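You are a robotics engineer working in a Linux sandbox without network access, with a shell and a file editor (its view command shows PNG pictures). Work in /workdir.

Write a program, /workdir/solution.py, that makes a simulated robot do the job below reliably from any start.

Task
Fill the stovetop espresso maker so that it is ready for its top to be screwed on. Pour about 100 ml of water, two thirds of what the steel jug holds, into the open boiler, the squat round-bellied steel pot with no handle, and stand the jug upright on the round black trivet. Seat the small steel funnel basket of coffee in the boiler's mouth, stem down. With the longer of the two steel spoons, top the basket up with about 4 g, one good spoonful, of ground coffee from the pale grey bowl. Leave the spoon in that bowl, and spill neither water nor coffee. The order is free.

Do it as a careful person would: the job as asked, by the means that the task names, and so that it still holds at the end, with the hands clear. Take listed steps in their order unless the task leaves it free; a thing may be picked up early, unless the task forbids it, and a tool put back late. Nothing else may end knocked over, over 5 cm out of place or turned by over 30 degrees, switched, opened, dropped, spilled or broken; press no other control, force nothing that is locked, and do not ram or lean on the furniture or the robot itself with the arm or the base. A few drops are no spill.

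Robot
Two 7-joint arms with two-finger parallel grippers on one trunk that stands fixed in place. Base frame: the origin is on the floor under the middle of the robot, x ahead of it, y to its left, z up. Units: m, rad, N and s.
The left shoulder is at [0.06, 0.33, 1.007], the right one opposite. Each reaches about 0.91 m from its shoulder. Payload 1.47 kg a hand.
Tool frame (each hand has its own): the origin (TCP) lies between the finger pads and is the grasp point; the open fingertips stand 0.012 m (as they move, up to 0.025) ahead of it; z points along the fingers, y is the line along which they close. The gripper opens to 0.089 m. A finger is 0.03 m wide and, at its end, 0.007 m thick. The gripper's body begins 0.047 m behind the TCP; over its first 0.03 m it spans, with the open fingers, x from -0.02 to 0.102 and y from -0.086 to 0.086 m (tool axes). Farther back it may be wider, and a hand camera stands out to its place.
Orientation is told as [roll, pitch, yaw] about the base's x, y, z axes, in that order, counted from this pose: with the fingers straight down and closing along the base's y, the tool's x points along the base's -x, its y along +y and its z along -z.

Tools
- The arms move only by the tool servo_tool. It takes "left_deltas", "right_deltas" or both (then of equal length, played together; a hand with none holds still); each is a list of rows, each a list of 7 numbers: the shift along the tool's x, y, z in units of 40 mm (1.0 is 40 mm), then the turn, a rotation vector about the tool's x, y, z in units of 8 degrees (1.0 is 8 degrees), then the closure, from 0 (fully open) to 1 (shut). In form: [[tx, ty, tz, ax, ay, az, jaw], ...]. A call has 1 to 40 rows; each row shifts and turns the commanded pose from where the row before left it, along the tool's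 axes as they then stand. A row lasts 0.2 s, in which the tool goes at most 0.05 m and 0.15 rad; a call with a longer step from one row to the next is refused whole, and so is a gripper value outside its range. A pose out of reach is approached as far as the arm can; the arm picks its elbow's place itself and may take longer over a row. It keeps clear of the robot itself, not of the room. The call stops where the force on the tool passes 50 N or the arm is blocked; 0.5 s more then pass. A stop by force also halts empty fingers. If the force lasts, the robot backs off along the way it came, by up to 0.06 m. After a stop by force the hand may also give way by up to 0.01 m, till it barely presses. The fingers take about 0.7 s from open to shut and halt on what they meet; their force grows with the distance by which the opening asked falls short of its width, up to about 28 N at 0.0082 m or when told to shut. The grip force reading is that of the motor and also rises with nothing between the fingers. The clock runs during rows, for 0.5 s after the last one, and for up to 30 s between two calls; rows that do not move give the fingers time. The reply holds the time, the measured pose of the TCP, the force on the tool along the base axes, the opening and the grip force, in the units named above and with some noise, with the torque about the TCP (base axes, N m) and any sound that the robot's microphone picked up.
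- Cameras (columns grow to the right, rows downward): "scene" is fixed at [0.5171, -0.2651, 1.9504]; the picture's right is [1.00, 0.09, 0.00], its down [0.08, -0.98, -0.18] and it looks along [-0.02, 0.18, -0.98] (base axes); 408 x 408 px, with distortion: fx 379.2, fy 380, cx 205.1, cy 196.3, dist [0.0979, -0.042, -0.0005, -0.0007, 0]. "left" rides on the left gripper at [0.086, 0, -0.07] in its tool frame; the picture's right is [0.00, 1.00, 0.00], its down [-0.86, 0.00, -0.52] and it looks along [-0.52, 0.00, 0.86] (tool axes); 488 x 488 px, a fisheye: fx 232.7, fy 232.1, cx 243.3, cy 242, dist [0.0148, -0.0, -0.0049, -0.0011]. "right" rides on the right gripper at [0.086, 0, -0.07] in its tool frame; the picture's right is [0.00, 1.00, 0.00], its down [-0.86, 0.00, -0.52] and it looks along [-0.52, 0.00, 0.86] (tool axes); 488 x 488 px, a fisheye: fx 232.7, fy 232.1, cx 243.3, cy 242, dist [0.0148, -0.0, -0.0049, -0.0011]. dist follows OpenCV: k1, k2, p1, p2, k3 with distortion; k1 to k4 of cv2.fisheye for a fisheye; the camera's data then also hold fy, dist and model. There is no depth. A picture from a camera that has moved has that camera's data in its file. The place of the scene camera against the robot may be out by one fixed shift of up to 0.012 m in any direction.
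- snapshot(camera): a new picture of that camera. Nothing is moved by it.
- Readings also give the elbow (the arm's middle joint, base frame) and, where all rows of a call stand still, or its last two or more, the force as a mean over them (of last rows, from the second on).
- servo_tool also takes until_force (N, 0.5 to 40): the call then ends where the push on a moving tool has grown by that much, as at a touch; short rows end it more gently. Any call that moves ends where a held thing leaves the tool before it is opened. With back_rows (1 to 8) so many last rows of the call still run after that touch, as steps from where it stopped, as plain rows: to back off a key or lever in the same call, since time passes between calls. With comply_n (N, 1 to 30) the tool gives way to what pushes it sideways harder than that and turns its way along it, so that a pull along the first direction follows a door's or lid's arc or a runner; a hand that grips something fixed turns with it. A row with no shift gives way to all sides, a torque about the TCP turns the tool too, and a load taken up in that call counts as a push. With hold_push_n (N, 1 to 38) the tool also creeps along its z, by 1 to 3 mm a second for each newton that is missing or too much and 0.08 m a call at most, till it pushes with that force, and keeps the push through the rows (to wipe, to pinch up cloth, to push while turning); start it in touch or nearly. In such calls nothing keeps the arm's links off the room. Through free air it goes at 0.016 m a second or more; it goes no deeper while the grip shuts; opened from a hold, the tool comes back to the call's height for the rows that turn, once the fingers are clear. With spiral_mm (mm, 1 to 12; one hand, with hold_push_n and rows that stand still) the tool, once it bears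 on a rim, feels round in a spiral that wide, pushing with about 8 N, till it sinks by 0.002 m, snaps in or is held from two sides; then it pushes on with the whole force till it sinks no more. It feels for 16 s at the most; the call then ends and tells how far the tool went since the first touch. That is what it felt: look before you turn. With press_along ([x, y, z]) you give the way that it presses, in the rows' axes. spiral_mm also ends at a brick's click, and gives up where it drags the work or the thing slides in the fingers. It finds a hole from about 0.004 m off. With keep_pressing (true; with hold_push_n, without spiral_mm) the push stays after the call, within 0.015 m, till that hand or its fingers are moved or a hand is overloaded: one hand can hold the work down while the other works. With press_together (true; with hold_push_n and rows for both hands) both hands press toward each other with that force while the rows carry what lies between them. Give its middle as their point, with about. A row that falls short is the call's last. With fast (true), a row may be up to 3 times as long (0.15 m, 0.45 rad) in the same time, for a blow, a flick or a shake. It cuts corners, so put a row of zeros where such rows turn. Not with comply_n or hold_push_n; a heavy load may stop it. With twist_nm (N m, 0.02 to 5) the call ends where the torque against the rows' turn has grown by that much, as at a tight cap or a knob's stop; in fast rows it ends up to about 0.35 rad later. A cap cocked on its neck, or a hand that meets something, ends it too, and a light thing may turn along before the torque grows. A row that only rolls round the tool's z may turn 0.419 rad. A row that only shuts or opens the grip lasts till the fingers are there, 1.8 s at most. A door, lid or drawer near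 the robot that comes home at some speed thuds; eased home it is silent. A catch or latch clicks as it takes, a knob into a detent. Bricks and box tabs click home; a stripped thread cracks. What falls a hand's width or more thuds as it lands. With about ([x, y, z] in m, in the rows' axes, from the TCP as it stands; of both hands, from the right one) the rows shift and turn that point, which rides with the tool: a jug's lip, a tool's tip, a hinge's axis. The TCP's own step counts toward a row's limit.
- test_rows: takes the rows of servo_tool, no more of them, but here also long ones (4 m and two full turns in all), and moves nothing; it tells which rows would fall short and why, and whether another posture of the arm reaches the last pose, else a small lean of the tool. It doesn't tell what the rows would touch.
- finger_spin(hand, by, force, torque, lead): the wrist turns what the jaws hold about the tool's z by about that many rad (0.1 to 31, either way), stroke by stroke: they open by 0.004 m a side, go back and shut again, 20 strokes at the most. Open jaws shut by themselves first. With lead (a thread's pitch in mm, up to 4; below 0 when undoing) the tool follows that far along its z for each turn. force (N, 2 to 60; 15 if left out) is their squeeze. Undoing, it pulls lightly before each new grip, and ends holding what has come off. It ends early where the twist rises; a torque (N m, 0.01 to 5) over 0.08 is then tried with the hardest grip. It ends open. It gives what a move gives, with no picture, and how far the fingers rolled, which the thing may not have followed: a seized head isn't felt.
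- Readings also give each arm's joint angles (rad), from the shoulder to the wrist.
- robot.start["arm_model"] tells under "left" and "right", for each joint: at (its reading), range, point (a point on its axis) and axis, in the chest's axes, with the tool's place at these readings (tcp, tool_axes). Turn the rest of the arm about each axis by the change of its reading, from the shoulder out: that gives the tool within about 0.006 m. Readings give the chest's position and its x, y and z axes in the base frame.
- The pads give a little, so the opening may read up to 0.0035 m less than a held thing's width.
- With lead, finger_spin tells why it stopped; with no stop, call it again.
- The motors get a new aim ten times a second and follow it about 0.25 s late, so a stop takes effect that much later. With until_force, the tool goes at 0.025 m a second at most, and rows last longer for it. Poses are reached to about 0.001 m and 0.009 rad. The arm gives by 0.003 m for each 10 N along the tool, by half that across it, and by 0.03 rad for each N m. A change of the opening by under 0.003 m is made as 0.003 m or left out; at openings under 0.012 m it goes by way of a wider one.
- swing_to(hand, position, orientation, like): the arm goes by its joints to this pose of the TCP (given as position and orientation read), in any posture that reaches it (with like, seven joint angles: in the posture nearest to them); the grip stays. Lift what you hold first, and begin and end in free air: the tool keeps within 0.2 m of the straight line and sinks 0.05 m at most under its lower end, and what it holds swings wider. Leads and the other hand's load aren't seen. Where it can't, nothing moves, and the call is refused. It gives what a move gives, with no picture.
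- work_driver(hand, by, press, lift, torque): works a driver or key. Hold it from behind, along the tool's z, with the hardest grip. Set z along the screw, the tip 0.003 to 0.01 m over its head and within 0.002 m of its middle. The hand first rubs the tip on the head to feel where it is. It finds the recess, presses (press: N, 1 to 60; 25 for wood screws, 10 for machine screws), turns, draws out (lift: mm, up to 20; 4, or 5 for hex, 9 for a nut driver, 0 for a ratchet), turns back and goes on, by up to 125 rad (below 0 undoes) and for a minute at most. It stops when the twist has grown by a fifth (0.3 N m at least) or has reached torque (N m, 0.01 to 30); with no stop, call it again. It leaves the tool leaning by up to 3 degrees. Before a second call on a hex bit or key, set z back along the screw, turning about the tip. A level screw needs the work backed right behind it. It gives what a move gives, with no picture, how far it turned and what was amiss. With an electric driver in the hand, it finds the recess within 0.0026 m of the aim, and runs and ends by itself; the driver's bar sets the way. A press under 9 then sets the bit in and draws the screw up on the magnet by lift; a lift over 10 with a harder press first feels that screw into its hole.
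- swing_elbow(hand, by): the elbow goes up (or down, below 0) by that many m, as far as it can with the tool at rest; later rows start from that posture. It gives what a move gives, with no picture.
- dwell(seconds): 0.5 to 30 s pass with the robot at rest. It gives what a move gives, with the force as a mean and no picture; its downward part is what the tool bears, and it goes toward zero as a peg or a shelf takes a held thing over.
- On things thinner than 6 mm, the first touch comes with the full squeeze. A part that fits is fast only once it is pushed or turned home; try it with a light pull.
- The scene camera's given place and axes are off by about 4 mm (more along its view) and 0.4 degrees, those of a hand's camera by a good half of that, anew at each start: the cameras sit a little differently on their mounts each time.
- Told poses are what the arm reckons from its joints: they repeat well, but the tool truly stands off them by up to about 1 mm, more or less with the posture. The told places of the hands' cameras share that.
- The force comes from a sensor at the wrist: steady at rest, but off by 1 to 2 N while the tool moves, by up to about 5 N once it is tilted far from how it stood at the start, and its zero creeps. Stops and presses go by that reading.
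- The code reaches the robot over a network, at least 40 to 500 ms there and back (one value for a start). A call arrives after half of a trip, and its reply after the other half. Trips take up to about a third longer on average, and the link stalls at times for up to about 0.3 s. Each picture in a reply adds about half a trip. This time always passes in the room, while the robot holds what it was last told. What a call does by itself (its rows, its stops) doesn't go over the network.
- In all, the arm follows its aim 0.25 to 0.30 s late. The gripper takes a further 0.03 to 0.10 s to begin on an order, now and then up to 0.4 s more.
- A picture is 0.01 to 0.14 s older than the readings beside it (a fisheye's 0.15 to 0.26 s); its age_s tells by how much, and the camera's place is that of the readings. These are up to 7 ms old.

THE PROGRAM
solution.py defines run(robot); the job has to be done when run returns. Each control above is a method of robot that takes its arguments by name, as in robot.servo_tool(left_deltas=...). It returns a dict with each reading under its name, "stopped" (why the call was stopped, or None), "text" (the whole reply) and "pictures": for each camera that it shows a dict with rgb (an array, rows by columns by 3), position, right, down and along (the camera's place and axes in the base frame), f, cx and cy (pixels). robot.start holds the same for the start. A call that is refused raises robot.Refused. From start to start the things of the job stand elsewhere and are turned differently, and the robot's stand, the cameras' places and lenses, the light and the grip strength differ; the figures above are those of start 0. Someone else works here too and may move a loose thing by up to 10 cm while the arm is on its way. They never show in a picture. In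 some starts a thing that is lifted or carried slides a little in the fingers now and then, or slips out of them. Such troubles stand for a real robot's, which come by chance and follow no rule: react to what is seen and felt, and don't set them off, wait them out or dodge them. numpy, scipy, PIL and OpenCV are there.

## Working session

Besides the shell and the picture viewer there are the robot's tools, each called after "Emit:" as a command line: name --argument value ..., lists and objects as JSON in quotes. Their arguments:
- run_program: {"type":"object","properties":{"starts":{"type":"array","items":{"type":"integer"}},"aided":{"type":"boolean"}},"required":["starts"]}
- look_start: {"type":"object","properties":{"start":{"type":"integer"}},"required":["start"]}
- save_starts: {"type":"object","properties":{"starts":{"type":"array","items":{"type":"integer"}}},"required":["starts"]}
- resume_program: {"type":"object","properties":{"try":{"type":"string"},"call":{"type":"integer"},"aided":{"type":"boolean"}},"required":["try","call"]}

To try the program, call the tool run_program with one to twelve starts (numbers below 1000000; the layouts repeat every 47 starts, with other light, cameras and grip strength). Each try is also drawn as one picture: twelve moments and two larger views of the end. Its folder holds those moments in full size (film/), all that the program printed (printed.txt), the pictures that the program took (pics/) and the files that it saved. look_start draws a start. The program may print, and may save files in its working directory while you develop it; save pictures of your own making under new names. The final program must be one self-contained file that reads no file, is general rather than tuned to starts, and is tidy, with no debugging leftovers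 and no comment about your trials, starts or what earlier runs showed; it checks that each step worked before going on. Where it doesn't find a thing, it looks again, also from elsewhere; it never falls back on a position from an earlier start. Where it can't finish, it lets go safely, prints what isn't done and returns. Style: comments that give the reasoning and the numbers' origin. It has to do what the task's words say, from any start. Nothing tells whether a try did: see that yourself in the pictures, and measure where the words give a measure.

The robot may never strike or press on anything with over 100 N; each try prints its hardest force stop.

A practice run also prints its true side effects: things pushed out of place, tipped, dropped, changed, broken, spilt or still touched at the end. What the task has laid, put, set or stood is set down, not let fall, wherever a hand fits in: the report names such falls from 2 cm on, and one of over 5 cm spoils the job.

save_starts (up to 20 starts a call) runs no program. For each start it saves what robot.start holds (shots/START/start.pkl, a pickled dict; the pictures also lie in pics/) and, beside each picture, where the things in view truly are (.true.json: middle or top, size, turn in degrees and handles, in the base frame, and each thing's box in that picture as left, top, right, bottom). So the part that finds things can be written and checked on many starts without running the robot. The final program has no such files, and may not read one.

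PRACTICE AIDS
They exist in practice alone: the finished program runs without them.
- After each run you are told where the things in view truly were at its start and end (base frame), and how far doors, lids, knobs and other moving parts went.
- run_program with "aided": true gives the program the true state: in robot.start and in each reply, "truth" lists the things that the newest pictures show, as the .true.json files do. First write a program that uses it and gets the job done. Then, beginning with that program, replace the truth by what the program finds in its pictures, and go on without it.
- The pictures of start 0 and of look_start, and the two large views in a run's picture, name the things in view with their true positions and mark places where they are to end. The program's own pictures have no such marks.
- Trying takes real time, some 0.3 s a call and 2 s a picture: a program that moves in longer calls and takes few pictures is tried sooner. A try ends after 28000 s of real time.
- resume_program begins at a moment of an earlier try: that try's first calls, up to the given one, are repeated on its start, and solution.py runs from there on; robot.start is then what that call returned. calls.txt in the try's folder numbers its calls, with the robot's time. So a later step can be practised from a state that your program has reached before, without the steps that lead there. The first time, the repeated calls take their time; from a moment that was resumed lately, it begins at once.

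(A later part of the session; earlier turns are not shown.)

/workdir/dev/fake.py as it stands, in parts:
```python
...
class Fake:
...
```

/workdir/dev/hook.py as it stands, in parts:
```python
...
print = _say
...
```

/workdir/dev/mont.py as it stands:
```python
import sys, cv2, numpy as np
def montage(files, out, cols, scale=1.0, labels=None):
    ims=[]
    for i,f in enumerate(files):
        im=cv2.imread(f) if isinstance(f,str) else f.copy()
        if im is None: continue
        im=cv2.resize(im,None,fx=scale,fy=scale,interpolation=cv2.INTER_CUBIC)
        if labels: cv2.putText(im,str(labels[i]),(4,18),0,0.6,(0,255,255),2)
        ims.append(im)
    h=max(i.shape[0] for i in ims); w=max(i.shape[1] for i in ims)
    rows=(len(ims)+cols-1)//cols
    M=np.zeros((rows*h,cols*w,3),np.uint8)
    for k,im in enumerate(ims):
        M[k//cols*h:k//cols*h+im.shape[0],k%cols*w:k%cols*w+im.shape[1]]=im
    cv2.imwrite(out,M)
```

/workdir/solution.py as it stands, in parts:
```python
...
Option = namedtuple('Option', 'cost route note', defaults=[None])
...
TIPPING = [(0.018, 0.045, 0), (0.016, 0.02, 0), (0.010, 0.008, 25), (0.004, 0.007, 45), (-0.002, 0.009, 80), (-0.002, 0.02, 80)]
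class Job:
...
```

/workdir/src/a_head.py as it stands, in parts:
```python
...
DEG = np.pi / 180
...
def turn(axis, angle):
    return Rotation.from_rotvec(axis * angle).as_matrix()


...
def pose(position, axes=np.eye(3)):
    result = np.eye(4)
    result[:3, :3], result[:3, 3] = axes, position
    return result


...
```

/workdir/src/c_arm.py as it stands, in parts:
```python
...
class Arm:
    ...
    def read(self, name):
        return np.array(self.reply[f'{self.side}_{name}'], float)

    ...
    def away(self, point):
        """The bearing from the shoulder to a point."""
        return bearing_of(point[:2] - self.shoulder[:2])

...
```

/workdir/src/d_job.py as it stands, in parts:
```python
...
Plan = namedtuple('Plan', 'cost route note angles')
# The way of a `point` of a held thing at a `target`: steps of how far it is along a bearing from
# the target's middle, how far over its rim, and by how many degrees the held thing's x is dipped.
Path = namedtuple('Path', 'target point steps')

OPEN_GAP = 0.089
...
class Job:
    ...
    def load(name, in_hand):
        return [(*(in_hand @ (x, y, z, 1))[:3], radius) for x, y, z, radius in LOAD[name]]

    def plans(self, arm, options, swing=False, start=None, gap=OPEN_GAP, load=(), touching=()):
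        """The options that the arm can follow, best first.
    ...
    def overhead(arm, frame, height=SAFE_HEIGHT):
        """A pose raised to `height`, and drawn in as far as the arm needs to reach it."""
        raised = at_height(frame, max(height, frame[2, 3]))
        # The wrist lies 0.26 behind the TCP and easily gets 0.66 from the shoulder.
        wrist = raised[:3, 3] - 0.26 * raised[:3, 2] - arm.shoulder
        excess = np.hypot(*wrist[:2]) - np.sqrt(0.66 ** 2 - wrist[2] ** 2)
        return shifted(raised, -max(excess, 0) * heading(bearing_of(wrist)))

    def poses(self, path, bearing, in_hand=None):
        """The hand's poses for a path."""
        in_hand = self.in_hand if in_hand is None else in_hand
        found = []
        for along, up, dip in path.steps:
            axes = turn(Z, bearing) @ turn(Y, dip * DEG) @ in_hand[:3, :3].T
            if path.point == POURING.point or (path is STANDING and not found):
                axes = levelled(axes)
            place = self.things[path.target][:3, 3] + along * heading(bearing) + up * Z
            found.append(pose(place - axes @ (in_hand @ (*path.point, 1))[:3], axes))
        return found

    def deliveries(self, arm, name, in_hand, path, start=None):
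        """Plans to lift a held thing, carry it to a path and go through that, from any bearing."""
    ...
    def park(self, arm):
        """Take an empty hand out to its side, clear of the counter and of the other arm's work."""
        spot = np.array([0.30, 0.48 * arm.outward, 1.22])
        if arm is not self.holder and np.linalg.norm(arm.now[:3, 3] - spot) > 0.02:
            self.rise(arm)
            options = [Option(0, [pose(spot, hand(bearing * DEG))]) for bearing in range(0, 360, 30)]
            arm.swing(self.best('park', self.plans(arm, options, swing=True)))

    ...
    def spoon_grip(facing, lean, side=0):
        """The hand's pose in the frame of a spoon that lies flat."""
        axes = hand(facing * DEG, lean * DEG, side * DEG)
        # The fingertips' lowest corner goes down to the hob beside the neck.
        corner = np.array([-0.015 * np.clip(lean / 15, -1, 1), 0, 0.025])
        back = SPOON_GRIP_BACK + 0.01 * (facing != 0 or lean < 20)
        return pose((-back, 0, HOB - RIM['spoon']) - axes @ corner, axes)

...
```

```bash
cd /workdir && cat dev/hook.py dev/build.sh dev/sum.sh dev/model.sh dev/model.py dev/fake.py dev/pre.py dev/data.py dev/lib.py
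```

```text
# ================= development hook (not part of the final program)
import pickle as _pk, time as _tm, traceback as _tb
np.set_printoptions(precision=4, suppress=True, linewidth=170)
_NAMES = {'jug': 'steel milk jug', 'boiler': 'moka pot', 'basket': 'coffee funnel basket', 'bowl': 'cereal bowl', 'trivet': 'trivet', 'spoon': 'spoon'}
_TRUTH, _LOG, _T, _OUT = {}, [], [0.0], []
_print = print
def _say(*a):
    _OUT.append(' '.join(str(x) for x in a))
    if globals().get('_LOUD'): _print(*a)
print = _say
def _true(name):
    t = _TRUTH.get(_NAMES[name])
    if t is None: return None
    c = np.array(t.get('top', t.get('centre')), float); yaw = t['yaw'] * DEG
    if name == 'jug': return pose((*(c - 0.0185 * heading(yaw))[:2], c[2] + 0.055), turn(Z, yaw))
    if name == 'spoon': return pose((*(c + 0.065 * heading(yaw))[:2], RIM[name]), turn(Z, yaw))
    return pose((*c[:2], RIM[name]))
class _Spy:
    def __init__(s, robot):
        s.r = robot; s.start = robot.start; s.Refused = robot.Refused; s.last = robot.start; s.n = 0; s.note(robot.start)
        _LOG.append(dict(tag='start', start={k: v for k, v in robot.start.items()}))
    def note(s, r):
        for t in r.get('truth') or []: _TRUTH[t['name']] = t
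    def __getattr__(s, name):
        def call(**kw):
            r = getattr(s.r, name)(**kw); s.note(r); s.n += 1
            if name == 'snapshot':
                st = [f.name for f in _tb.extract_stack() if f.name not in ('call', 'g', 'view', 'run', '<module>', '_run', '_run_code', '_run_module_code', '_look', '_inspect')][-3:]
                _LOG.append(dict(tag='/'.join(st), n=s.n, cam=kw['camera'], pic=r['pictures'][kw['camera']], truth=dict(_TRUTH), fresh=[t['name'] for t in r.get('truth') or []],
                                 reply={k: v for k, v in s.last.items() if k not in ('pictures', 'truth', 'text')}))
            else:
                s.last = r; _T[0] = r['time']
                if r['stopped'] and 'as much as was asked' not in r['stopped']: print(f'   [{s.n} t={r["time"]}] stopped:', r['stopped'][:110])
            return r
        return call
def _trace(cls, names):
    for n in names:
        def wrapf(f, n=n):
            def g(self, *a, **k):
                t = _tm.time(); r = f(self, *a, **k)
                _say(f'[{getattr(self.robot, "n", 0)} t={_T[0]:.0f}] {n} ({_tm.time() - t:.0f}s real)'); return r
            return g
        if hasattr(cls, n): setattr(cls, n, wrapf(getattr(cls, n)))
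if not globals().get("_QUIET"): _trace(Job, ['survey', 'turn_jug', 'move_spoon', 'lift_jug', 'pour', 'stand_jug', 'seat_basket', 'lift_spoon', 'scoop', 'tip_in', 'leave_spoon', 'recover'])
_find, _insp = Job.find, Job.inspect
def _tfind(self, name, views, guess, reach):
    F = _find(self, name, views, guess, reach); T = _true(name); s = ''
    if F is not None and T is not None:
        s = 'err %.1f,%.1f' % tuple((F - T)[:2, 3] * 1000) + (' %.1fd' % (wrap(bearing_of(F[:, 0]) - bearing_of(T[:, 0])) / DEG) if name in HEADED else '')
    if F is not None and reach < 0.2: s += ' moved %.1f' % (apart(F, guess)[0] * 1000)
    _LOG[-1].setdefault('found', {})[name] = (guess, F)
    _OUT.append(f'  find {self.robot.n} {_LOG[-1]["tag"]} {name} {"NONE" if F is None else s} {getattr(locate, "scores", [])[:3]}'); return F
def _inspect(self):
    old = self.in_hand; _LOG[-1]['dummy'] = 0
    try: return _insp(self)
    finally:
        _LOG[-1]['in_hand'] = (self.held, old, self.in_hand); t = _TRUTH.get(_NAMES[self.held]); F = self.holder.now @ self.in_hand; s = ''
        if t and 'centre' in t:
            c = F @ {'jug': (0.0185, 0, -0.055, 1), 'basket': (0, 0, -0.031, 1), 'spoon': (-0.065, 0, -0.005, 1)}[self.held]
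            s = f'err {((c[:3] - t["centre"]) @ self.holder.now[:3, :3] * 1000).round(1)} tilt {np.arccos(min(F[2, 2], 1)) / DEG:.1f}/{t["tilt"]}'
        d = apart(old, self.in_hand)
        _OUT.append(f'  inspect {self.robot.n} {_LOG[-1]["tag"]} {self.held} ({getattr(self, "score", 0):.2f}) change {d[0] * 1000:.1f}mm {d[1] / DEG:.1f}d gap {self.holder.gap} {s}')
Job.find, Job.inspect = _tfind, _inspect
_best = Job.best
def _tbest(purpose, plans):
    r = _best(purpose, plans)
    if purpose != 'park': _OUT.append(f'   plan {purpose}: cost {r.cost:.2f} ' + ('' if r.angles is None else f'q {r.angles[0].round(1)} -> {r.angles[-1].round(1)}'))
    return r
Job.best = staticmethod(_tbest)
_run = run
def run(robot):
    spy = _Spy(robot)
    try: _run(spy)
    except Exception: _OUT.append(_tb.format_exc()); _print(_tb.format_exc().strip().split('\n')[-1][:150])
    finally:
        if getattr(robot, 'fake', False) is not True: _pk.dump(_LOG, open('log.pkl', 'wb')); open('out.txt', 'w').write('\n'.join(_OUT))
#!/bin/bash
# usage: build.sh [extra dev files...]   ("final" builds without the hook)
cd /workdir
if [ "$1" = final ]; then cat src/a_head.py src/b_see.py src/c_arm.py src/d_job.py > solution.py
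else cat src/a_head.py src/b_see.py src/c_arm.py src/d_job.py dev/hook.py "$@" > solution.py; fi
python -m py_compile solution.py
#!/bin/bash
# usage: sum.sh RUN [grep pattern]
for d in $(ls -d /workdir/runs/$1_* | sort -V); do echo "== $(basename $d)"; grep -E "${2:-.}" $d/out.txt | cut -c1-${3:-170}; done
#!/bin/bash
# writes dev/model.py with the arm model of a start (resumed runs may lack it)
python - "$1" <<'P'
import pickle,sys
s=pickle.load(open(f'/workdir/shots/{int(sys.argv[1])%47}/start.pkl','rb'))
open('/workdir/dev/model.py','w').write('\n_MODEL = '+repr(s['arm_model'])+'\n')
P

_MODEL = {'left': {'at': [0.88715, -0.35744, -0.13195, 1.38108, -0.05341, 2.11516, -2.40506], 'range': [[-3.05433, 3.05433], [-2.02458, 2.05949], [-3.05433, 3.05433], [-0.05236, 3.15905], [-3.05433, 3.05433], [-1.65806, 3.10669], [-3.05433, 3.05433]], 'point': [[0.06, 0.33, 0.0], [0.06, 0.33, 0.0], [-0.0048, 0.4095, 0.2745], [0.0314, 0.376, 0.2927], [0.2218, 0.2093, 0.5361], [0.2218, 0.2093, 0.5361], [0.2781, 0.1583, 0.4391]], 'axis': [[0.0, 0.0, -1.0], [0.7753, 0.6316, 0.0], [0.221, -0.2713, -0.9368], [0.6908, 0.7216, -0.046], [-0.6344, 0.5744, -0.5173], [0.6713, 0.7412, -0.0004], [0.0007, -0.0002, 1.0]], 'slides': [False, False, False, False, False, False, False], 'tcp': [0.2779, 0.1583, 0.2893], 'tool_axes': [[-1.0, -0.0005, 0.0007], [-0.0005, 1.0, 0.0002], [-0.0007, 0.0002, -1.0]]}, 'right': {'at': [0.68679, -0.20665, 0.10542, 1.48911, 0.02374, 1.8572, -2.34328], 'range': [[-3.05433, 3.05433], [-2.02458, 2.05949], [-3.05433, 3.05433], [-0.05236, 3.15905], [-3.05433, 3.05433], [-1.65806, 3.10669], [-3.05433, 3.05433]], 'point': [[0.06, -0.33, 0.0], [0.06, -0.33, 0.0], [0.0135, -0.3681, 0.2868], [0.0495, -0.3315, 0.2975], [0.2626, -0.1112, 0.4688], [0.2626, -0.1112, 0.4688], [0.3157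, -0.0567, 0.3719]], 'axis': [[0.0, 0.0, 1.0], [-0.6341, 0.7733, 0.0], [-0.1587, -0.1302, 0.9787], [-0.7102, 0.7037, -0.0216], [0.6707, 0.6855, 0.2834], [-0.715, 0.6991, 0.0012], [-0.0002, 0.0015, -1.0]], 'slides': [False, False, False, False, False, False, False], 'tcp': [0.3157, -0.0564, 0.2221], 'tool_axes': [[-1.0, 0.0015, 0.0002], [0.0015, 1.0, 0.0015], [-0.0002, 0.0015, -1.0]]}}
"""kinematic stand-in for the robot, to test the planning offline"""
import sys,pickle,json,copy,io,contextlib,time,numpy as np
from scipy.spatial.transform import Rotation as Rot
def load(extra=''):
    G={'_LOUD':True}; src=''.join(open(f'/workdir/src/{f}.py').read() for f in('a_head','b_see','c_arm','d_job'))+open('/workdir/dev/hook.py').read()+extra
    exec(compile(src,'prog','exec'),G); return G
def truths(s):
    T={}
    for c in('scene','left','right'):
        for t in json.load(open(f'/workdir/shots/{s}/pics/000_{c}.true.json'))['things']: T.setdefault(t['name'],t)
    return T
class Refused(Exception): pass
class Fake:
    fake=True; Refused=Refused
    def __init__(s,G,n,rng=None):
        s.G=G; s.start=pickle.load(open(f'/workdir/shots/{n}/start.pkl','rb')); s.T=truths(n); s.t=0
        G['_TRUTH'].clear(); G['_TRUTH'].update(s.T)
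        s.obj={k:G['_true'](k) for k in G['_NAMES']}
        if rng is not None:
            for tries in range(100):
                k=rng.choice(list(s.obj)); P=s.obj[k].copy(); P[:3,3]+=rng.uniform(.04,.1)*G['heading'](rng.uniform(0,7))
                if k in('jug','spoon'): P[:3,:3]=G['turn'](G['Z'],rng.uniform(0,7))
                if P[0,3]>0.3 and all(np.linalg.norm(P[:2,3]+o*P[:2,0]-Q[:2,3]-o2*Q[:2,0])>r+r2+0.03 for j,Q in s.obj.items() if j!=k for o,r,_ in G['BULK'][k] for o2,r2,_ in G['BULK'][j]):
                    s.obj[k]=P; s.moved=k; break
        s.arm={h:G['Arm'](s,h) for h in('left','right')}; s.q={h:s.arm[h].rest.copy() for h in s.arm}; s.gap={h:0.0888 for h in s.arm}; s.held={}; s.water=150; s.scooped=False; s.log=[]; s.cmd={h:s.pose(h) for h in s.arm}
    def pose(s,h): return s.arm[h].chain(s.q[h][None])[0][0]
    def reply(s,stopped=None):
        r=dict(stopped=stopped,time=round(s.t,1),text='')
        for h in s.arm:
            P=s.pose(h); r[h+'_position']=P[:3,3]; r[h+'_orientation']=Rot.from_matrix(P[:3,:3]@np.diag([-1,1,-1])).as_euler('xyz'); r[h+'_joint angles']=s.q[h].copy(); r[h+'_finger_gap']=s.gap[h]
            f=0
            if h in s.held:
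                k,rel=s.held[h]; s.obj[k]=P@rel
                if k=='jug':
                    tilt=np.degrees(np.arccos(np.clip(s.obj[k][2,2],-1,1))); s.water=min(s.water,np.interp(tilt,s.G['TILTS'],s.G['KEPT_ML'])); f=-(2.21+s.water*0.00981)
                if k=='basket': f=-0.55
                if k=='spoon' and s.obj[k][2,3]<0.96 and np.linalg.norm(s.obj[k][:2,3]-s.obj['bowl'][:2,3])<0.04: s.scooped=True
                if abs(P[2,3]+0.0015-getattr(s,'floor',0))<0.0005: f+=3.3
            r[h+'_mean force']=r[h+'_contact_force']=[0,0,f]
        return r
    def servo_tool(s,until_force=None,**kw):
        h='left' if 'left_deltas' in kw else 'right'; A=s.arm[h]; stopped=None; s.rest=False
        rows=kw[h+'_deltas']; assert 1<=len(rows)<=40
        for row in rows:
            assert np.linalg.norm(row[:3])*0.04<=0.05 and np.linalg.norm(row[3:6])*np.radians(8)<=0.15,row
            C=s.cmd[h]@s.G['pose'](np.array(row[:3])*0.04,Rot.from_rotvec(np.array(row[3:6])*np.radians(8)).as_matrix()); s.t+=0.2
            if until_force:
                k,rel=s.held.get(h,[None,None]); low=min((C@(x,0,0.025,1))[2] for x in(-.015,.015))
                if k=='jug': floor=C[2,3]-(C@rel)[2,3]+(1.038 if np.linalg.norm(C[:2,3]-s.obj['trivet'][:2,3])<.08 else 1.02)
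                elif k=='basket': floor=0.9975
                else: floor=C[2,3]-low+0.912
                if C[2,3]<floor: C[2,3]=floor; stopped='as much as was asked'; s.floor=floor
            s.cmd[h]=C; s.q[h]=np.clip(A.follow(s.q[h][None],C[None],4)[0],A.low,A.high)
            g=0.0888*(1-row[6])
            if h in s.held:
                if g>s.gap[h]: s.reply(); del s.held[h]; s.gap[h]=g
            else:
                s.gap[h]=g
                for k,w,off in(('jug',0.08,0),('basket',0.0672,0),('spoon',0.007,-0.06)):
                    if g<w and np.linalg.norm((s.obj[k]@(off,0,0,1))[:3]-C[:3,3])<(0.06 if k=='jug' else 0.04): s.held[h]=(k,np.linalg.solve(C,s.obj[k])); s.gap[h]=w; break
            s.reply()
            if stopped: break
        s.t+=0.9
        return s.reply(stopped)
    def swing_to(s,hand,position,orientation,like):
        s.t+=1+abs(np.array(like)-s.q[hand]).max()/0.75; s.q[hand]=np.array(like); s.cmd[hand]=s.pose(hand); return s.reply()
    def dwell(s,seconds): s.t+=seconds+0.5; return s.reply()
    def snapshot(s,camera): s.t+=0.5; s.pics=getattr(s,'pics',0)+1; return dict(pictures=s.start['pictures'])
def trial(G,n,rng=None,verbose=False):
    F=Fake(G,n,rng); G['_LOG'].clear(); G['_OUT'].clear()
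    def locate(views,name,guess,reach,free):
        P=F.obj[name].copy()
        return G['pose']((*P[:2,3],guess[2,3]),G['turn'](G['Z'],G['bearing_of'](P[:,0])) if name in('jug','spoon') else np.eye(3))
    def fit(views,name,guess,*a,**k): return (guess if name=='basket' else F.obj[name].copy()),0.5
    G['locate']=locate; G['fit']=fit; G['mount_error']=lambda p: np.zeros(6); G['_LOUD']=False
    G['Job'].heap=lambda self: 0.0 if self.tipped or not F.scooped else 0.5
    for f in G.get('_FAKE',[]): f(F)
    with contextlib.redirect_stdout(io.StringIO()): G['run'](F)
    out='\n'.join(G['_OUT'])
    if verbose: print('\n'.join(l for l in out.split('\n') if not l.startswith(('  find','  inspect'))))
    return F,out
if __name__=='__main__':
    G=load(open('/workdir/dev/fakehook.py').read() if __import__('os').path.exists('/workdir/dev/fakehook.py') else '')
    a=sys.argv[1:]; seed=None
    if a and a[0].startswith('seed'): seed=int(a.pop(0)[4:])
    ids=[int(x) for x in a] or [i for i in range(40) if i!=11]
    for n in ids:
        t=time.time(); F,out=trial(G,n,None if seed is None else np.random.default_rng(seed*100+n),verbose=len(ids)==1)
        bad=sorted({l for l in out.split('\n') if 'Setback' in l and 'raise' not in l or 'Error' in l or 'not done' in l.lower() or 'again' in l})
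        costs=[l.split('plan ')[1].split(' q ')[0] for l in out.split('\n') if '   plan ' in l and float(l.split('cost ')[1].split()[0])>2.2]
        print(n,getattr(F,'moved',''),f'robot {F.t:.0f}s pics {F.pics} cpu {time.time()-t:.0f}s turns {out.count("] turn_jug")} moves {out.count("] move_spoon")}',bad,costs,flush=True)

def _resumed(robot):
    robot.start.setdefault('arm_model', _MODEL)
    for c in ('scene', 'left', 'right'): robot.snapshot(camera=c)
    job = Job(robot)
    for n in BULK:
        if _true(n) is not None: job.things[n] = _true(n)
    return job
import sys,os; sys.path.insert(0,'/workdir/dev')
from lib import *
from rel import toolpose
def mounts(run):
    f=f'/workdir/tmp/mount_{run}.pkl'
    if os.path.exists(f): return pickle.load(open(f,'rb'))
    L=log(run); M={}
    for h in('left','right'):
        P=[L[0]['start']['pictures'][h]]+[e['pic'] for e in L[1:9] if e['cam']==h and ('tour' in e['tag'] or 'survey' in e['tag'])]
        M[h]=mount_error(P) if len(P)>2 else np.zeros(6)
    pickle.dump(M,open(f,'wb')); return M
def entries(run):
    L=log(run); M=mounts(run)
    for e in L[1:]:
        e['view']=View(e['pic'],M[e['cam']]); e['run']=run; e['tool']=toolpose(e['reply'],e['cam']); e['gap']=e['reply'][e['cam']+'_finger_gap']
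        yield e
import sys,pickle,glob,json,numpy as np,cv2
sys.path.insert(0,'/workdir/dev')
from mont import montage
import fake
G=fake.load(); globals().update({k:v for k,v in G.items() if not k.startswith('__') and k!='print'})
def log(run): return pickle.load(open(glob.glob(f'/workdir/runs/{run}*/log.pkl')[0],'rb'))
def true(e,name):
    G['_TRUTH'].clear(); G['_TRUTH'].update(e['truth']); return G['_true'](name)
def bgr(im): return np.ascontiguousarray(im[...,::-1])
```

```bash
cd /workdir && (python dev/fake.py $(seq 0 10) $(seq 12 19) > tmp/f1.txt 2>&1 & python dev/fake.py $(seq 20 39) > tmp/f2.txt 2>&1; wait; cat tmp/f1.txt tmp/f2.txt | cut -c1-200)
```

```text
prog:1248: UserWarning: Gimbal lock detected. Setting third angle to zero since it is not possible to uniquely determine all angles.
0  robot 321s pics 50 cpu 4s turns 1 moves 0 [] []
1  robot 324s pics 50 cpu 5s turns 1 moves 0 [] []
2  robot 330s pics 50 cpu 7s turns 0 moves 1 [] []
3  robot 324s pics 50 cpu 6s turns 0 moves 1 [] []
4  robot 286s pics 47 cpu 4s turns 0 moves 0 [] []
5  robot 318s pics 50 cpu 5s turns 1 moves 0 [] []
6  robot 316s pics 50 cpu 6s turns 1 moves 0 [] []
7  robot 367s pics 53 cpu 7s turns 1 moves 1 [] []
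8  robot 332s pics 50 cpu 5s turns 0 moves 1 [] []
9  robot 371s pics 53 cpu 7s turns 1 moves 1 [] []
10  robot 359s pics 53 cpu 7s turns 1 moves 1 [] []
12  robot 313s pics 50 cpu 5s turns 1 moves 0 [] []
13  robot 357s pics 53 cpu 8s turns 1 moves 1 [] []
14  robot 315s pics 50 cpu 6s turns 1 moves 0 [] []
15  robot 321s pics 50 cpu 6s turns 1 moves 0 [] []
16  robot 321s pics 50 cpu 6s turns 1 moves 0 [] []
17  robot 288s pics 47 cpu 4s turns 0 moves 0 [] []
18  robot 360s pics 53 cpu 6s turns 1 moves 1 [] ['move the spoon: cost 2.24', 'take the spoon: cost 2.53']
19  robot 332s pics 50 cpu 6s turns 0 moves 1 [] []
prog:1248: UserWarning: Gimbal lock detected. Setting third angle to zero since it is not possible to uniquely determine all angles.
20  robot 366s pics 53 cpu 7s turns 1 moves 1 [] []
21  robot 388s pics 49 cpu 8s turns 1 moves 4 ['Setback: the spoon cannot be brought within reach'] ['move the spoon: cost 9.01', 'move the spoon: cost 7.17', 'move the spoon: cost 7.11', 'move the sp
22  robot 392s pics 49 cpu 10s turns 1 moves 4 ['Setback: the spoon cannot be brought within reach'] ['move the spoon: cost 7.93', 'move the spoon: cost 7.37', 'move the spoon: cost 7.11', 'move the s
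23  robot 323s pics 50 cpu 7s turns 0 moves 1 [] []
24  robot 322s pics 50 cpu 4s turns 1 moves 0 [] []
25  robot 327s pics 50 cpu 6s turns 0 moves 1 [] []
26  robot 320s pics 50 cpu 5s turns 1 moves 0 [] []
27  robot 329s pics 50 cpu 6s turns 0 moves 1 [] []
28  robot 367s pics 53 cpu 8s turns 1 moves 1 [] []
29  robot 361s pics 53 cpu 7s turns 1 moves 1 [] ['move the spoon: cost 3.36', 'take the spoon: cost 2.58', 'lay the spoon down: cost 2.63']
30  robot 319s pics 50 cpu 6s turns 1 moves 0 [] []
31  robot 331s pics 50 cpu 7s turns 0 moves 1 [] []
32  robot 360s pics 53 cpu 8s turns 1 moves 1 [] []
33  robot 333s pics 50 cpu 6s turns 0 moves 1 [] []
34  robot 324s pics 50 cpu 7s turns 0 moves 1 [] []
35  robot 360s pics 53 cpu 7s turns 1 moves 1 [] []
36  robot 363s pics 53 cpu 7s turns 1 moves 1 [] []
37  robot 326s pics 50 cpu 5s turns 1 moves 0 [] []
38  robot 323s pics 50 cpu 5s turns 1 moves 0 [] []
39  robot 328s pics 50 cpu 5s turns 0 moves 1 [] []
```

```bash
cd /workdir && cat > tmp/t1.py <<'E'
import sys; sys.path.insert(0,'/workdir/dev')
from lib import *
for n in (21,22,4):
    F=fake.Fake(G,n); job=Job(F); job.things={k:v.copy() for k,v in F.obj.items()}
    print(n,{k:v[:2,3].round(3).tolist() for k,v in job.things.items()})
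    job.things['jug']=pose((*job.things['trivet'][:2,3],1.038)); del job.things['basket']
    job.park(job.right)
    arm=job.left
    for lean in (25,35,45,55,62):
        grip=job.spoon_grip(0,lean); in_hand=np.linalg.inv(grip)
        strokes=[job.poses(SCOOPING,arm.away(job.things['bowl'][:3,3])+b*DEG,in_hand) for b in range(-60,61,30)]
        options=[Option(0,[job.overhead(arm,s[0]),*s],b) for s,b in zip(strokes,range(-60,61,30))]
        pl=job.plans(arm,options,swing=True,gap=0.007,touching=['bowl','spoon'])
        print(lean,[(p.note,round(p.cost,2),[round(d.cost,2) for d in job.deliveries(arm,'spoon',in_hand,TIPPING,p.angles[-1])[:1]]) for p in pl[:8]])
E
python tmp/t1.py
```

```text
21 {'jug': [0.492, -0.237], 'boiler': [0.553, -0.071], 'basket': [0.402, 0.103], 'bowl': [0.804, 0.067], 'trivet': [0.709, -0.382], 'spoon': [0.775, -0.188]}
25 []
35 []
45 []
55 []
62 [(0, np.float64(0.3), []), (0, np.float64(0.36), []), (0, np.float64(0.39), []), (-30, np.float64(0.54), []), (-30, np.float64(0.56), []), (-30, np.float64(0.56), []), (-30, np.float64(0.59), []), (-30, np.float64(0.66), [])]
22 {'jug': [0.473, -0.304], 'boiler': [0.582, 0.011], 'basket': [0.438, 0.037], 'bowl': [0.74, 0.226], 'trivet': [0.708, -0.42], 'spoon': [0.78, -0.146]}
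25 []
35 []
45 [(-30, np.float64(0.24), []), (-30, np.float64(0.26), []), (-30, np.float64(0.28), []), (0, np.float64(0.31), []), (0, np.float64(0.33), []), (0, np.float64(0.33), []), (-30, np.float64(0.33), []), (30, np.float64(0.35), [])]
55 [(-60, np.float64(0.22), []), (-60, np.float64(0.23), []), (-60, np.float64(0.26), []), (-30, np.float64(0.26), []), (-30, np.float64(0.27), []), (-60, np.float64(0.27), []), (0, np.float64(0.31), []), (-60, np.float64(0.32), [])]
62 [(-60, np.float64(0.21), []), (-60, np.float64(0.23), []), (-60, np.float64(0.25), []), (-60, np.float64(0.28), []), (-30, np.float64(0.28), []), (-30, np.float64(0.28), []), (0, np.float64(0.31), []), (0, np.float64(0.31), [])]
4 {'jug': [0.455, -0.138], 'boiler': [0.469, 0.062], 'basket': [0.427, 0.293], 'bowl': [0.755, 0.249], 'trivet': [0.593, -0.341], 'spoon': [0.797, 0.041]}
25 []
35 []
45 [(-30, np.float64(0.24), [np.float64(0.2)]), (-30, np.float64(0.25), [np.float64(0.15)]), (0, np.float64(0.3), [np.float64(0.25)]), (-30, np.float64(0.31), [np.float64(0.26)]), (-30, np.float64(0.31), [np.float64(0.2)]), (0, np.float64(0.34), [np.float64(0.24)]), (0, np.float64(0.34), [np.float64(0.27)]), (30, np.float64(0.35), [np.float64(0.16)])]
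55 [(-30, np.float64(0.24), [np.float64(0.2)]), (-30, np.float64(0.25), [np.float64(0.16)]), (-60, np.float64(0.29), [np.float64(0.17)]), (0, np.float64(0.3), [np.float64(0.4)]), (-30, np.float64(0.3), [np.float64(0.22)]), (-30, np.float64(0.34), [np.float64(0.26)]), (-60, np.float64(0.34), [np.float64(0.13)]), (-60, np.float64(0.34), [np.float64(0.21)])]
62 [(-60, np.float64(0.18), [np.float64(0.17)]), (-60, np.float64(0.19), [np.float64(0.12)]), (-60, np.float64(0.24), [np.float64(0.17)]), (-60, np.float64(0.24), [np.float64(0.21)]), (-30, np.float64(0.26), [np.float64(0.2)]), (-30, np.float64(0.27), [np.float64(0.16)]), (-60, np.float64(0.29), [np.float64(0.25)]), (0, np.float64(0.3), [])]
```

```bash
cd /workdir && grep -n -i -A8 "TIPPING\b" dev/d_job_v2.py | head -60; cat > tmp/t2.py <<'E'
import sys; sys.path.insert(0,'/workdir/dev')
from lib import *
for n in (21,22):
    F=fake.Fake(G,n); job=Job(F); job.things={k:v.copy() for k,v in F.obj.items()}
    job.things['jug']=pose((*job.things['trivet'][:2,3],1.038)); del job.things['basket']
    job.park(job.right)
    arm=job.left
    for lean in (45,55,62,70):
        grip=job.spoon_grip(0,lean); in_hand=np.linalg.inv(grip)
        for last in (60,70,80):
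            P=TIPPING._replace(steps=[(a,u,min(d,last)) for a,u,d in TIPPING.steps])
            opts=[Option(0,job.poses(P,b*DEG,in_hand),b) for b in range(-180,180,15)]
            pl=job.plans(arm,opts,swing=True,gap=0.007,touching=['boiler','spoon'])
            d={}
            for p in pl: d.setdefault(p.note,round(float(p.cost),2))
            print(n,lean,last,d)
    print(arm.low,arm.high)
E
python tmp/t2.py
```

```text
44:TIPPING = [(0.018, 0.045, 0), (0.016, 0.02, 0), (0.010, 0.008, 25), (0.004, 0.007, 45), (-0.002, 0.009, 80), (-0.002, 0.02, 80)]
45-
46-
47-class Job:
48-    def __init__(self, robot):
49-        self.robot = robot
50-        self.left, self.right = Arm(robot, 'left'), Arm(robot, 'right')
51-        self.things = {}    # name: pose of its rim, for what stands about
52-        self.held = None    # the name of what a hand holds,
--
568:        bearing = self.bring_spoon('empty the spoon', 'boiler', self.things['boiler'][:3, 3], TIPPING, SPOON_TIP, speed=0.12, spin=0.5)
569-        self.look(arm, 'boiler')
570:        path = self.spoon_path(self.in_hand, self.things['boiler'][:3, 3] + 0.002 * Z, bearing, TIPPING, SPOON_TIP)
571-        self.carry(arm, path[:2], speed=0.05)
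572-        self.view(arm)
573-        self.carry(arm, path[2:], speed=0.03, spin=0.2)
574-        self.view(arm)
575-        self.carry(arm, path[:1], speed=0.08)
576-        self.view(arm)
577-
578-    def leave_spoon(self):
21 45 60 {}
21 45 70 {}
21 45 80 {}
21 55 60 {-60: 0.58, -75: 0.63, -15: 0.7, -90: 0.81, 0: 0.81, -30: 0.88, -45: 0.95, 15: 1.02, -105: 1.15}
21 55 70 {}
21 55 80 {}
21 62 60 {-90: 0.17, -75: 0.2, -60: 0.3, -105: 0.32, 15: 0.34, 0: 0.35, -15: 0.4, 30: 0.6, -30: 0.66, -45: 1.39}
21 62 70 {}
21 62 80 {}
21 70 60 {-105: 0.15, -90: 0.17, -75: 0.21, 30: 0.33, 15: 0.33, 0: 0.35, -60: 0.36, -15: 0.46, -30: 0.81, -120: 0.97}
21 70 70 {-60: 0.42, -75: 0.44, -15: 0.54, 0: 0.62, -90: 0.67, -30: 0.85, 15: 0.93}
21 70 80 {}
[-3.0543 -2.0246 -3.0543 -0.0524 -3.0543 -1.6581 -3.0543] [3.0543 2.0595 3.0543 3.1591 3.0543 3.1067 3.0543]
22 45 60 {-105: 0.34, 45: 0.43, 30: 0.85, -90: 0.85}
22 45 70 {}
22 45 80 {}
22 55 60 {-105: 0.19, -90: 0.2, -75: 0.21, -60: 0.24, 30: 0.33, 45: 0.34, 15: 0.35, 0: 0.35, -45: 0.49, -15: 0.55}
22 55 70 {45: 0.83, -105: 0.88}
22 55 80 {}
22 62 60 {-105: 0.18, -90: 0.2, -75: 0.21, -60: 0.29, 45: 0.32, 30: 0.33, 15: 0.35, 0: 0.37, -45: 0.55, -15: 0.65}
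22 62 70 {-105: 0.47, 45: 0.58, -90: 0.67, 30: 0.76, -75: 0.91, 15: 1.0, -60: 1.17, 0: 1.24}
22 62 80 {}
22 70 60 {-105: 0.19, -90: 0.2, -75: 0.22, 45: 0.32, 30: 0.33, 15: 0.35, -60: 0.36, 0: 0.41, -45: 0.72, -15: 0.82}
22 70 70 {-90: 0.21, -75: 0.24, -105: 0.25, 30: 0.35, 15: 0.37, -60: 0.38, 45: 0.41, 0: 0.43, -45: 0.74, -15: 0.84}
22 70 80 {45: 1.25}
[-3.0543 -2.0246 -3.0543 -0.0524 -3.0543 -1.6581 -3.0543] [3.0543 2.0595 3.0543 3.1591 3.0543 3.1067 3.0543]
```

```bash
cd /workdir && python - <<'E'
import re
p='src/d_job.py'; s=open(p).read()
s=s.replace("""# The way of a `point` of a held thing at a `target`: steps of how far it is along a bearing from
# the target's middle, how far over its rim, and by how many degrees the held thing's x is dipped.
Path = namedtuple('Path', 'target point steps')
""","""# The way of a `point` of a held thing at a `target`. Each step tells how far that point is along a
# bearing from the target's middle and over its rim, and the degrees that the thing's x dips and rolls.
Path = namedtuple('Path', 'target point steps')
Step = namedtuple('Step', 'along up dip roll', defaults=[0])
""")
s=s.replace("""        for along, up, dip in path.steps:
            axes = turn(Z, bearing) @ turn(Y, dip * DEG) @ in_hand[:3, :3].T
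""","""        for along, up, dip, roll in (Step(*step) for step in path.steps):
            axes = turn(Z, bearing) @ turn(Y, dip * DEG) @ turn(X, roll * DEG) @ in_hand[:3, :3].T
""")
open(p,'w').write(s)
E
cat > tmp/t2.py <<'E'
import sys; sys.path.insert(0,'/workdir/dev')
from lib import *
F=fake.Fake(G,21); job=Job(F); job.things={k:v.copy() for k,v in F.obj.items()}
job.things['jug']=pose((*job.things['trivet'][:2,3],1.038)); del job.things['basket'], job.things['spoon']
job.things['bowl']=pose((0.8,0.3,0.972))
job.park(job.right); arm=job.left
base=[(-0.04, 0.045, 0), (0.016, 0.035, 0), (0.016, 0.02, 0), (0.010, 0.008, 25)]
V={'dip80':base+[(0.004,0.007,45),(-0.002,0.009,80)]}
for sg in (1,-1):
    V[f'50r{sg}']=base+[(0.006,0.007,45),(0.008,0.009,52,sg*30),(0.012,0.011,55,sg*75)]
for name,steps in V.items():
  P=TIPPING._replace(steps=steps)
  for lean in (25,45,62):
    in_hand=np.linalg.inv(job.spoon_grip(0,lean)); row=[]
    for b in [(0.28,0.1),(0.33,0.0),(0.33,0.2),(0.45,0.06),(0.55,0.1),(0.553,-0.071),(0.6,-0.07),(0.62,-0.12),(0.66,-0.15)]:
        job.things['boiler']=pose((*b,0.979))
        opts=[Option(0,job.poses(P,a*DEG,in_hand),a) for a in range(-180,180,15)]
        pl=job.plans(arm,opts,swing=True,gap=0.007,load=job.load('spoon',in_hand),touching=['boiler','spoon'])
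        row.append(f'{pl[0].cost:.2f}/{len({p.note for p in pl}):2d}' if pl else '   -   ')
    print(f'{name:7s}',lean,' '.join(row))
E
python tmp/t2.py; ls runs | tail -30
```

```text
dip80   25 0.14/16 0.15/21 0.15/14 0.15/13 0.14/ 7    -       -       -       -   
dip80   45 0.15/18 0.16/12 0.15/16 0.16/12 0.16/ 7    -       -       -       -   
dip80   62 0.15/12 0.15/11 0.17/15 0.15/10 0.16/10    -       -       -       -   
50r1    25 0.46/10 0.38/15 0.45/ 8 0.33/13 0.20/ 8 0.58/ 1    -       -       -   
50r1    45 0.39/10 0.38/11 0.39/10 0.28/ 9 0.21/10 0.20/ 7 0.26/ 4    -       -   
50r1    62 0.40/ 9 0.38/10 0.41/ 9 0.23/ 9 0.20/ 8 0.21/ 9 0.20/ 8 0.22/ 4 0.92/ 1
50r-1   25 0.22/10 0.29/13 0.21/ 9 0.23/12 0.31/ 8 0.72/ 2    -       -       -   
50r-1   45 0.18/11 0.19/11 0.18/ 9 0.19/10 0.23/10 0.34/ 7 0.37/ 4    -       -   
50r-1   62 0.19/ 9 0.18/10 0.20/10 0.19/ 9 0.20/ 8 0.23/ 8 0.26/ 7 0.37/ 4 1.12/ 1
018_start4
018_start5
018_start7
018_start8
018_start9
019_start0
020_start12
021_start12
022_start12
023_start6
024_start6
025_start3
026_start7
027_start7
028_start0
028_start2
028_start4
028_start7
029_start7
030_start0
031_start0
032_start0
033_start2
034_start2
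035_start15
035_start17
035_start3
035_start4
035_start49
035_start8
```

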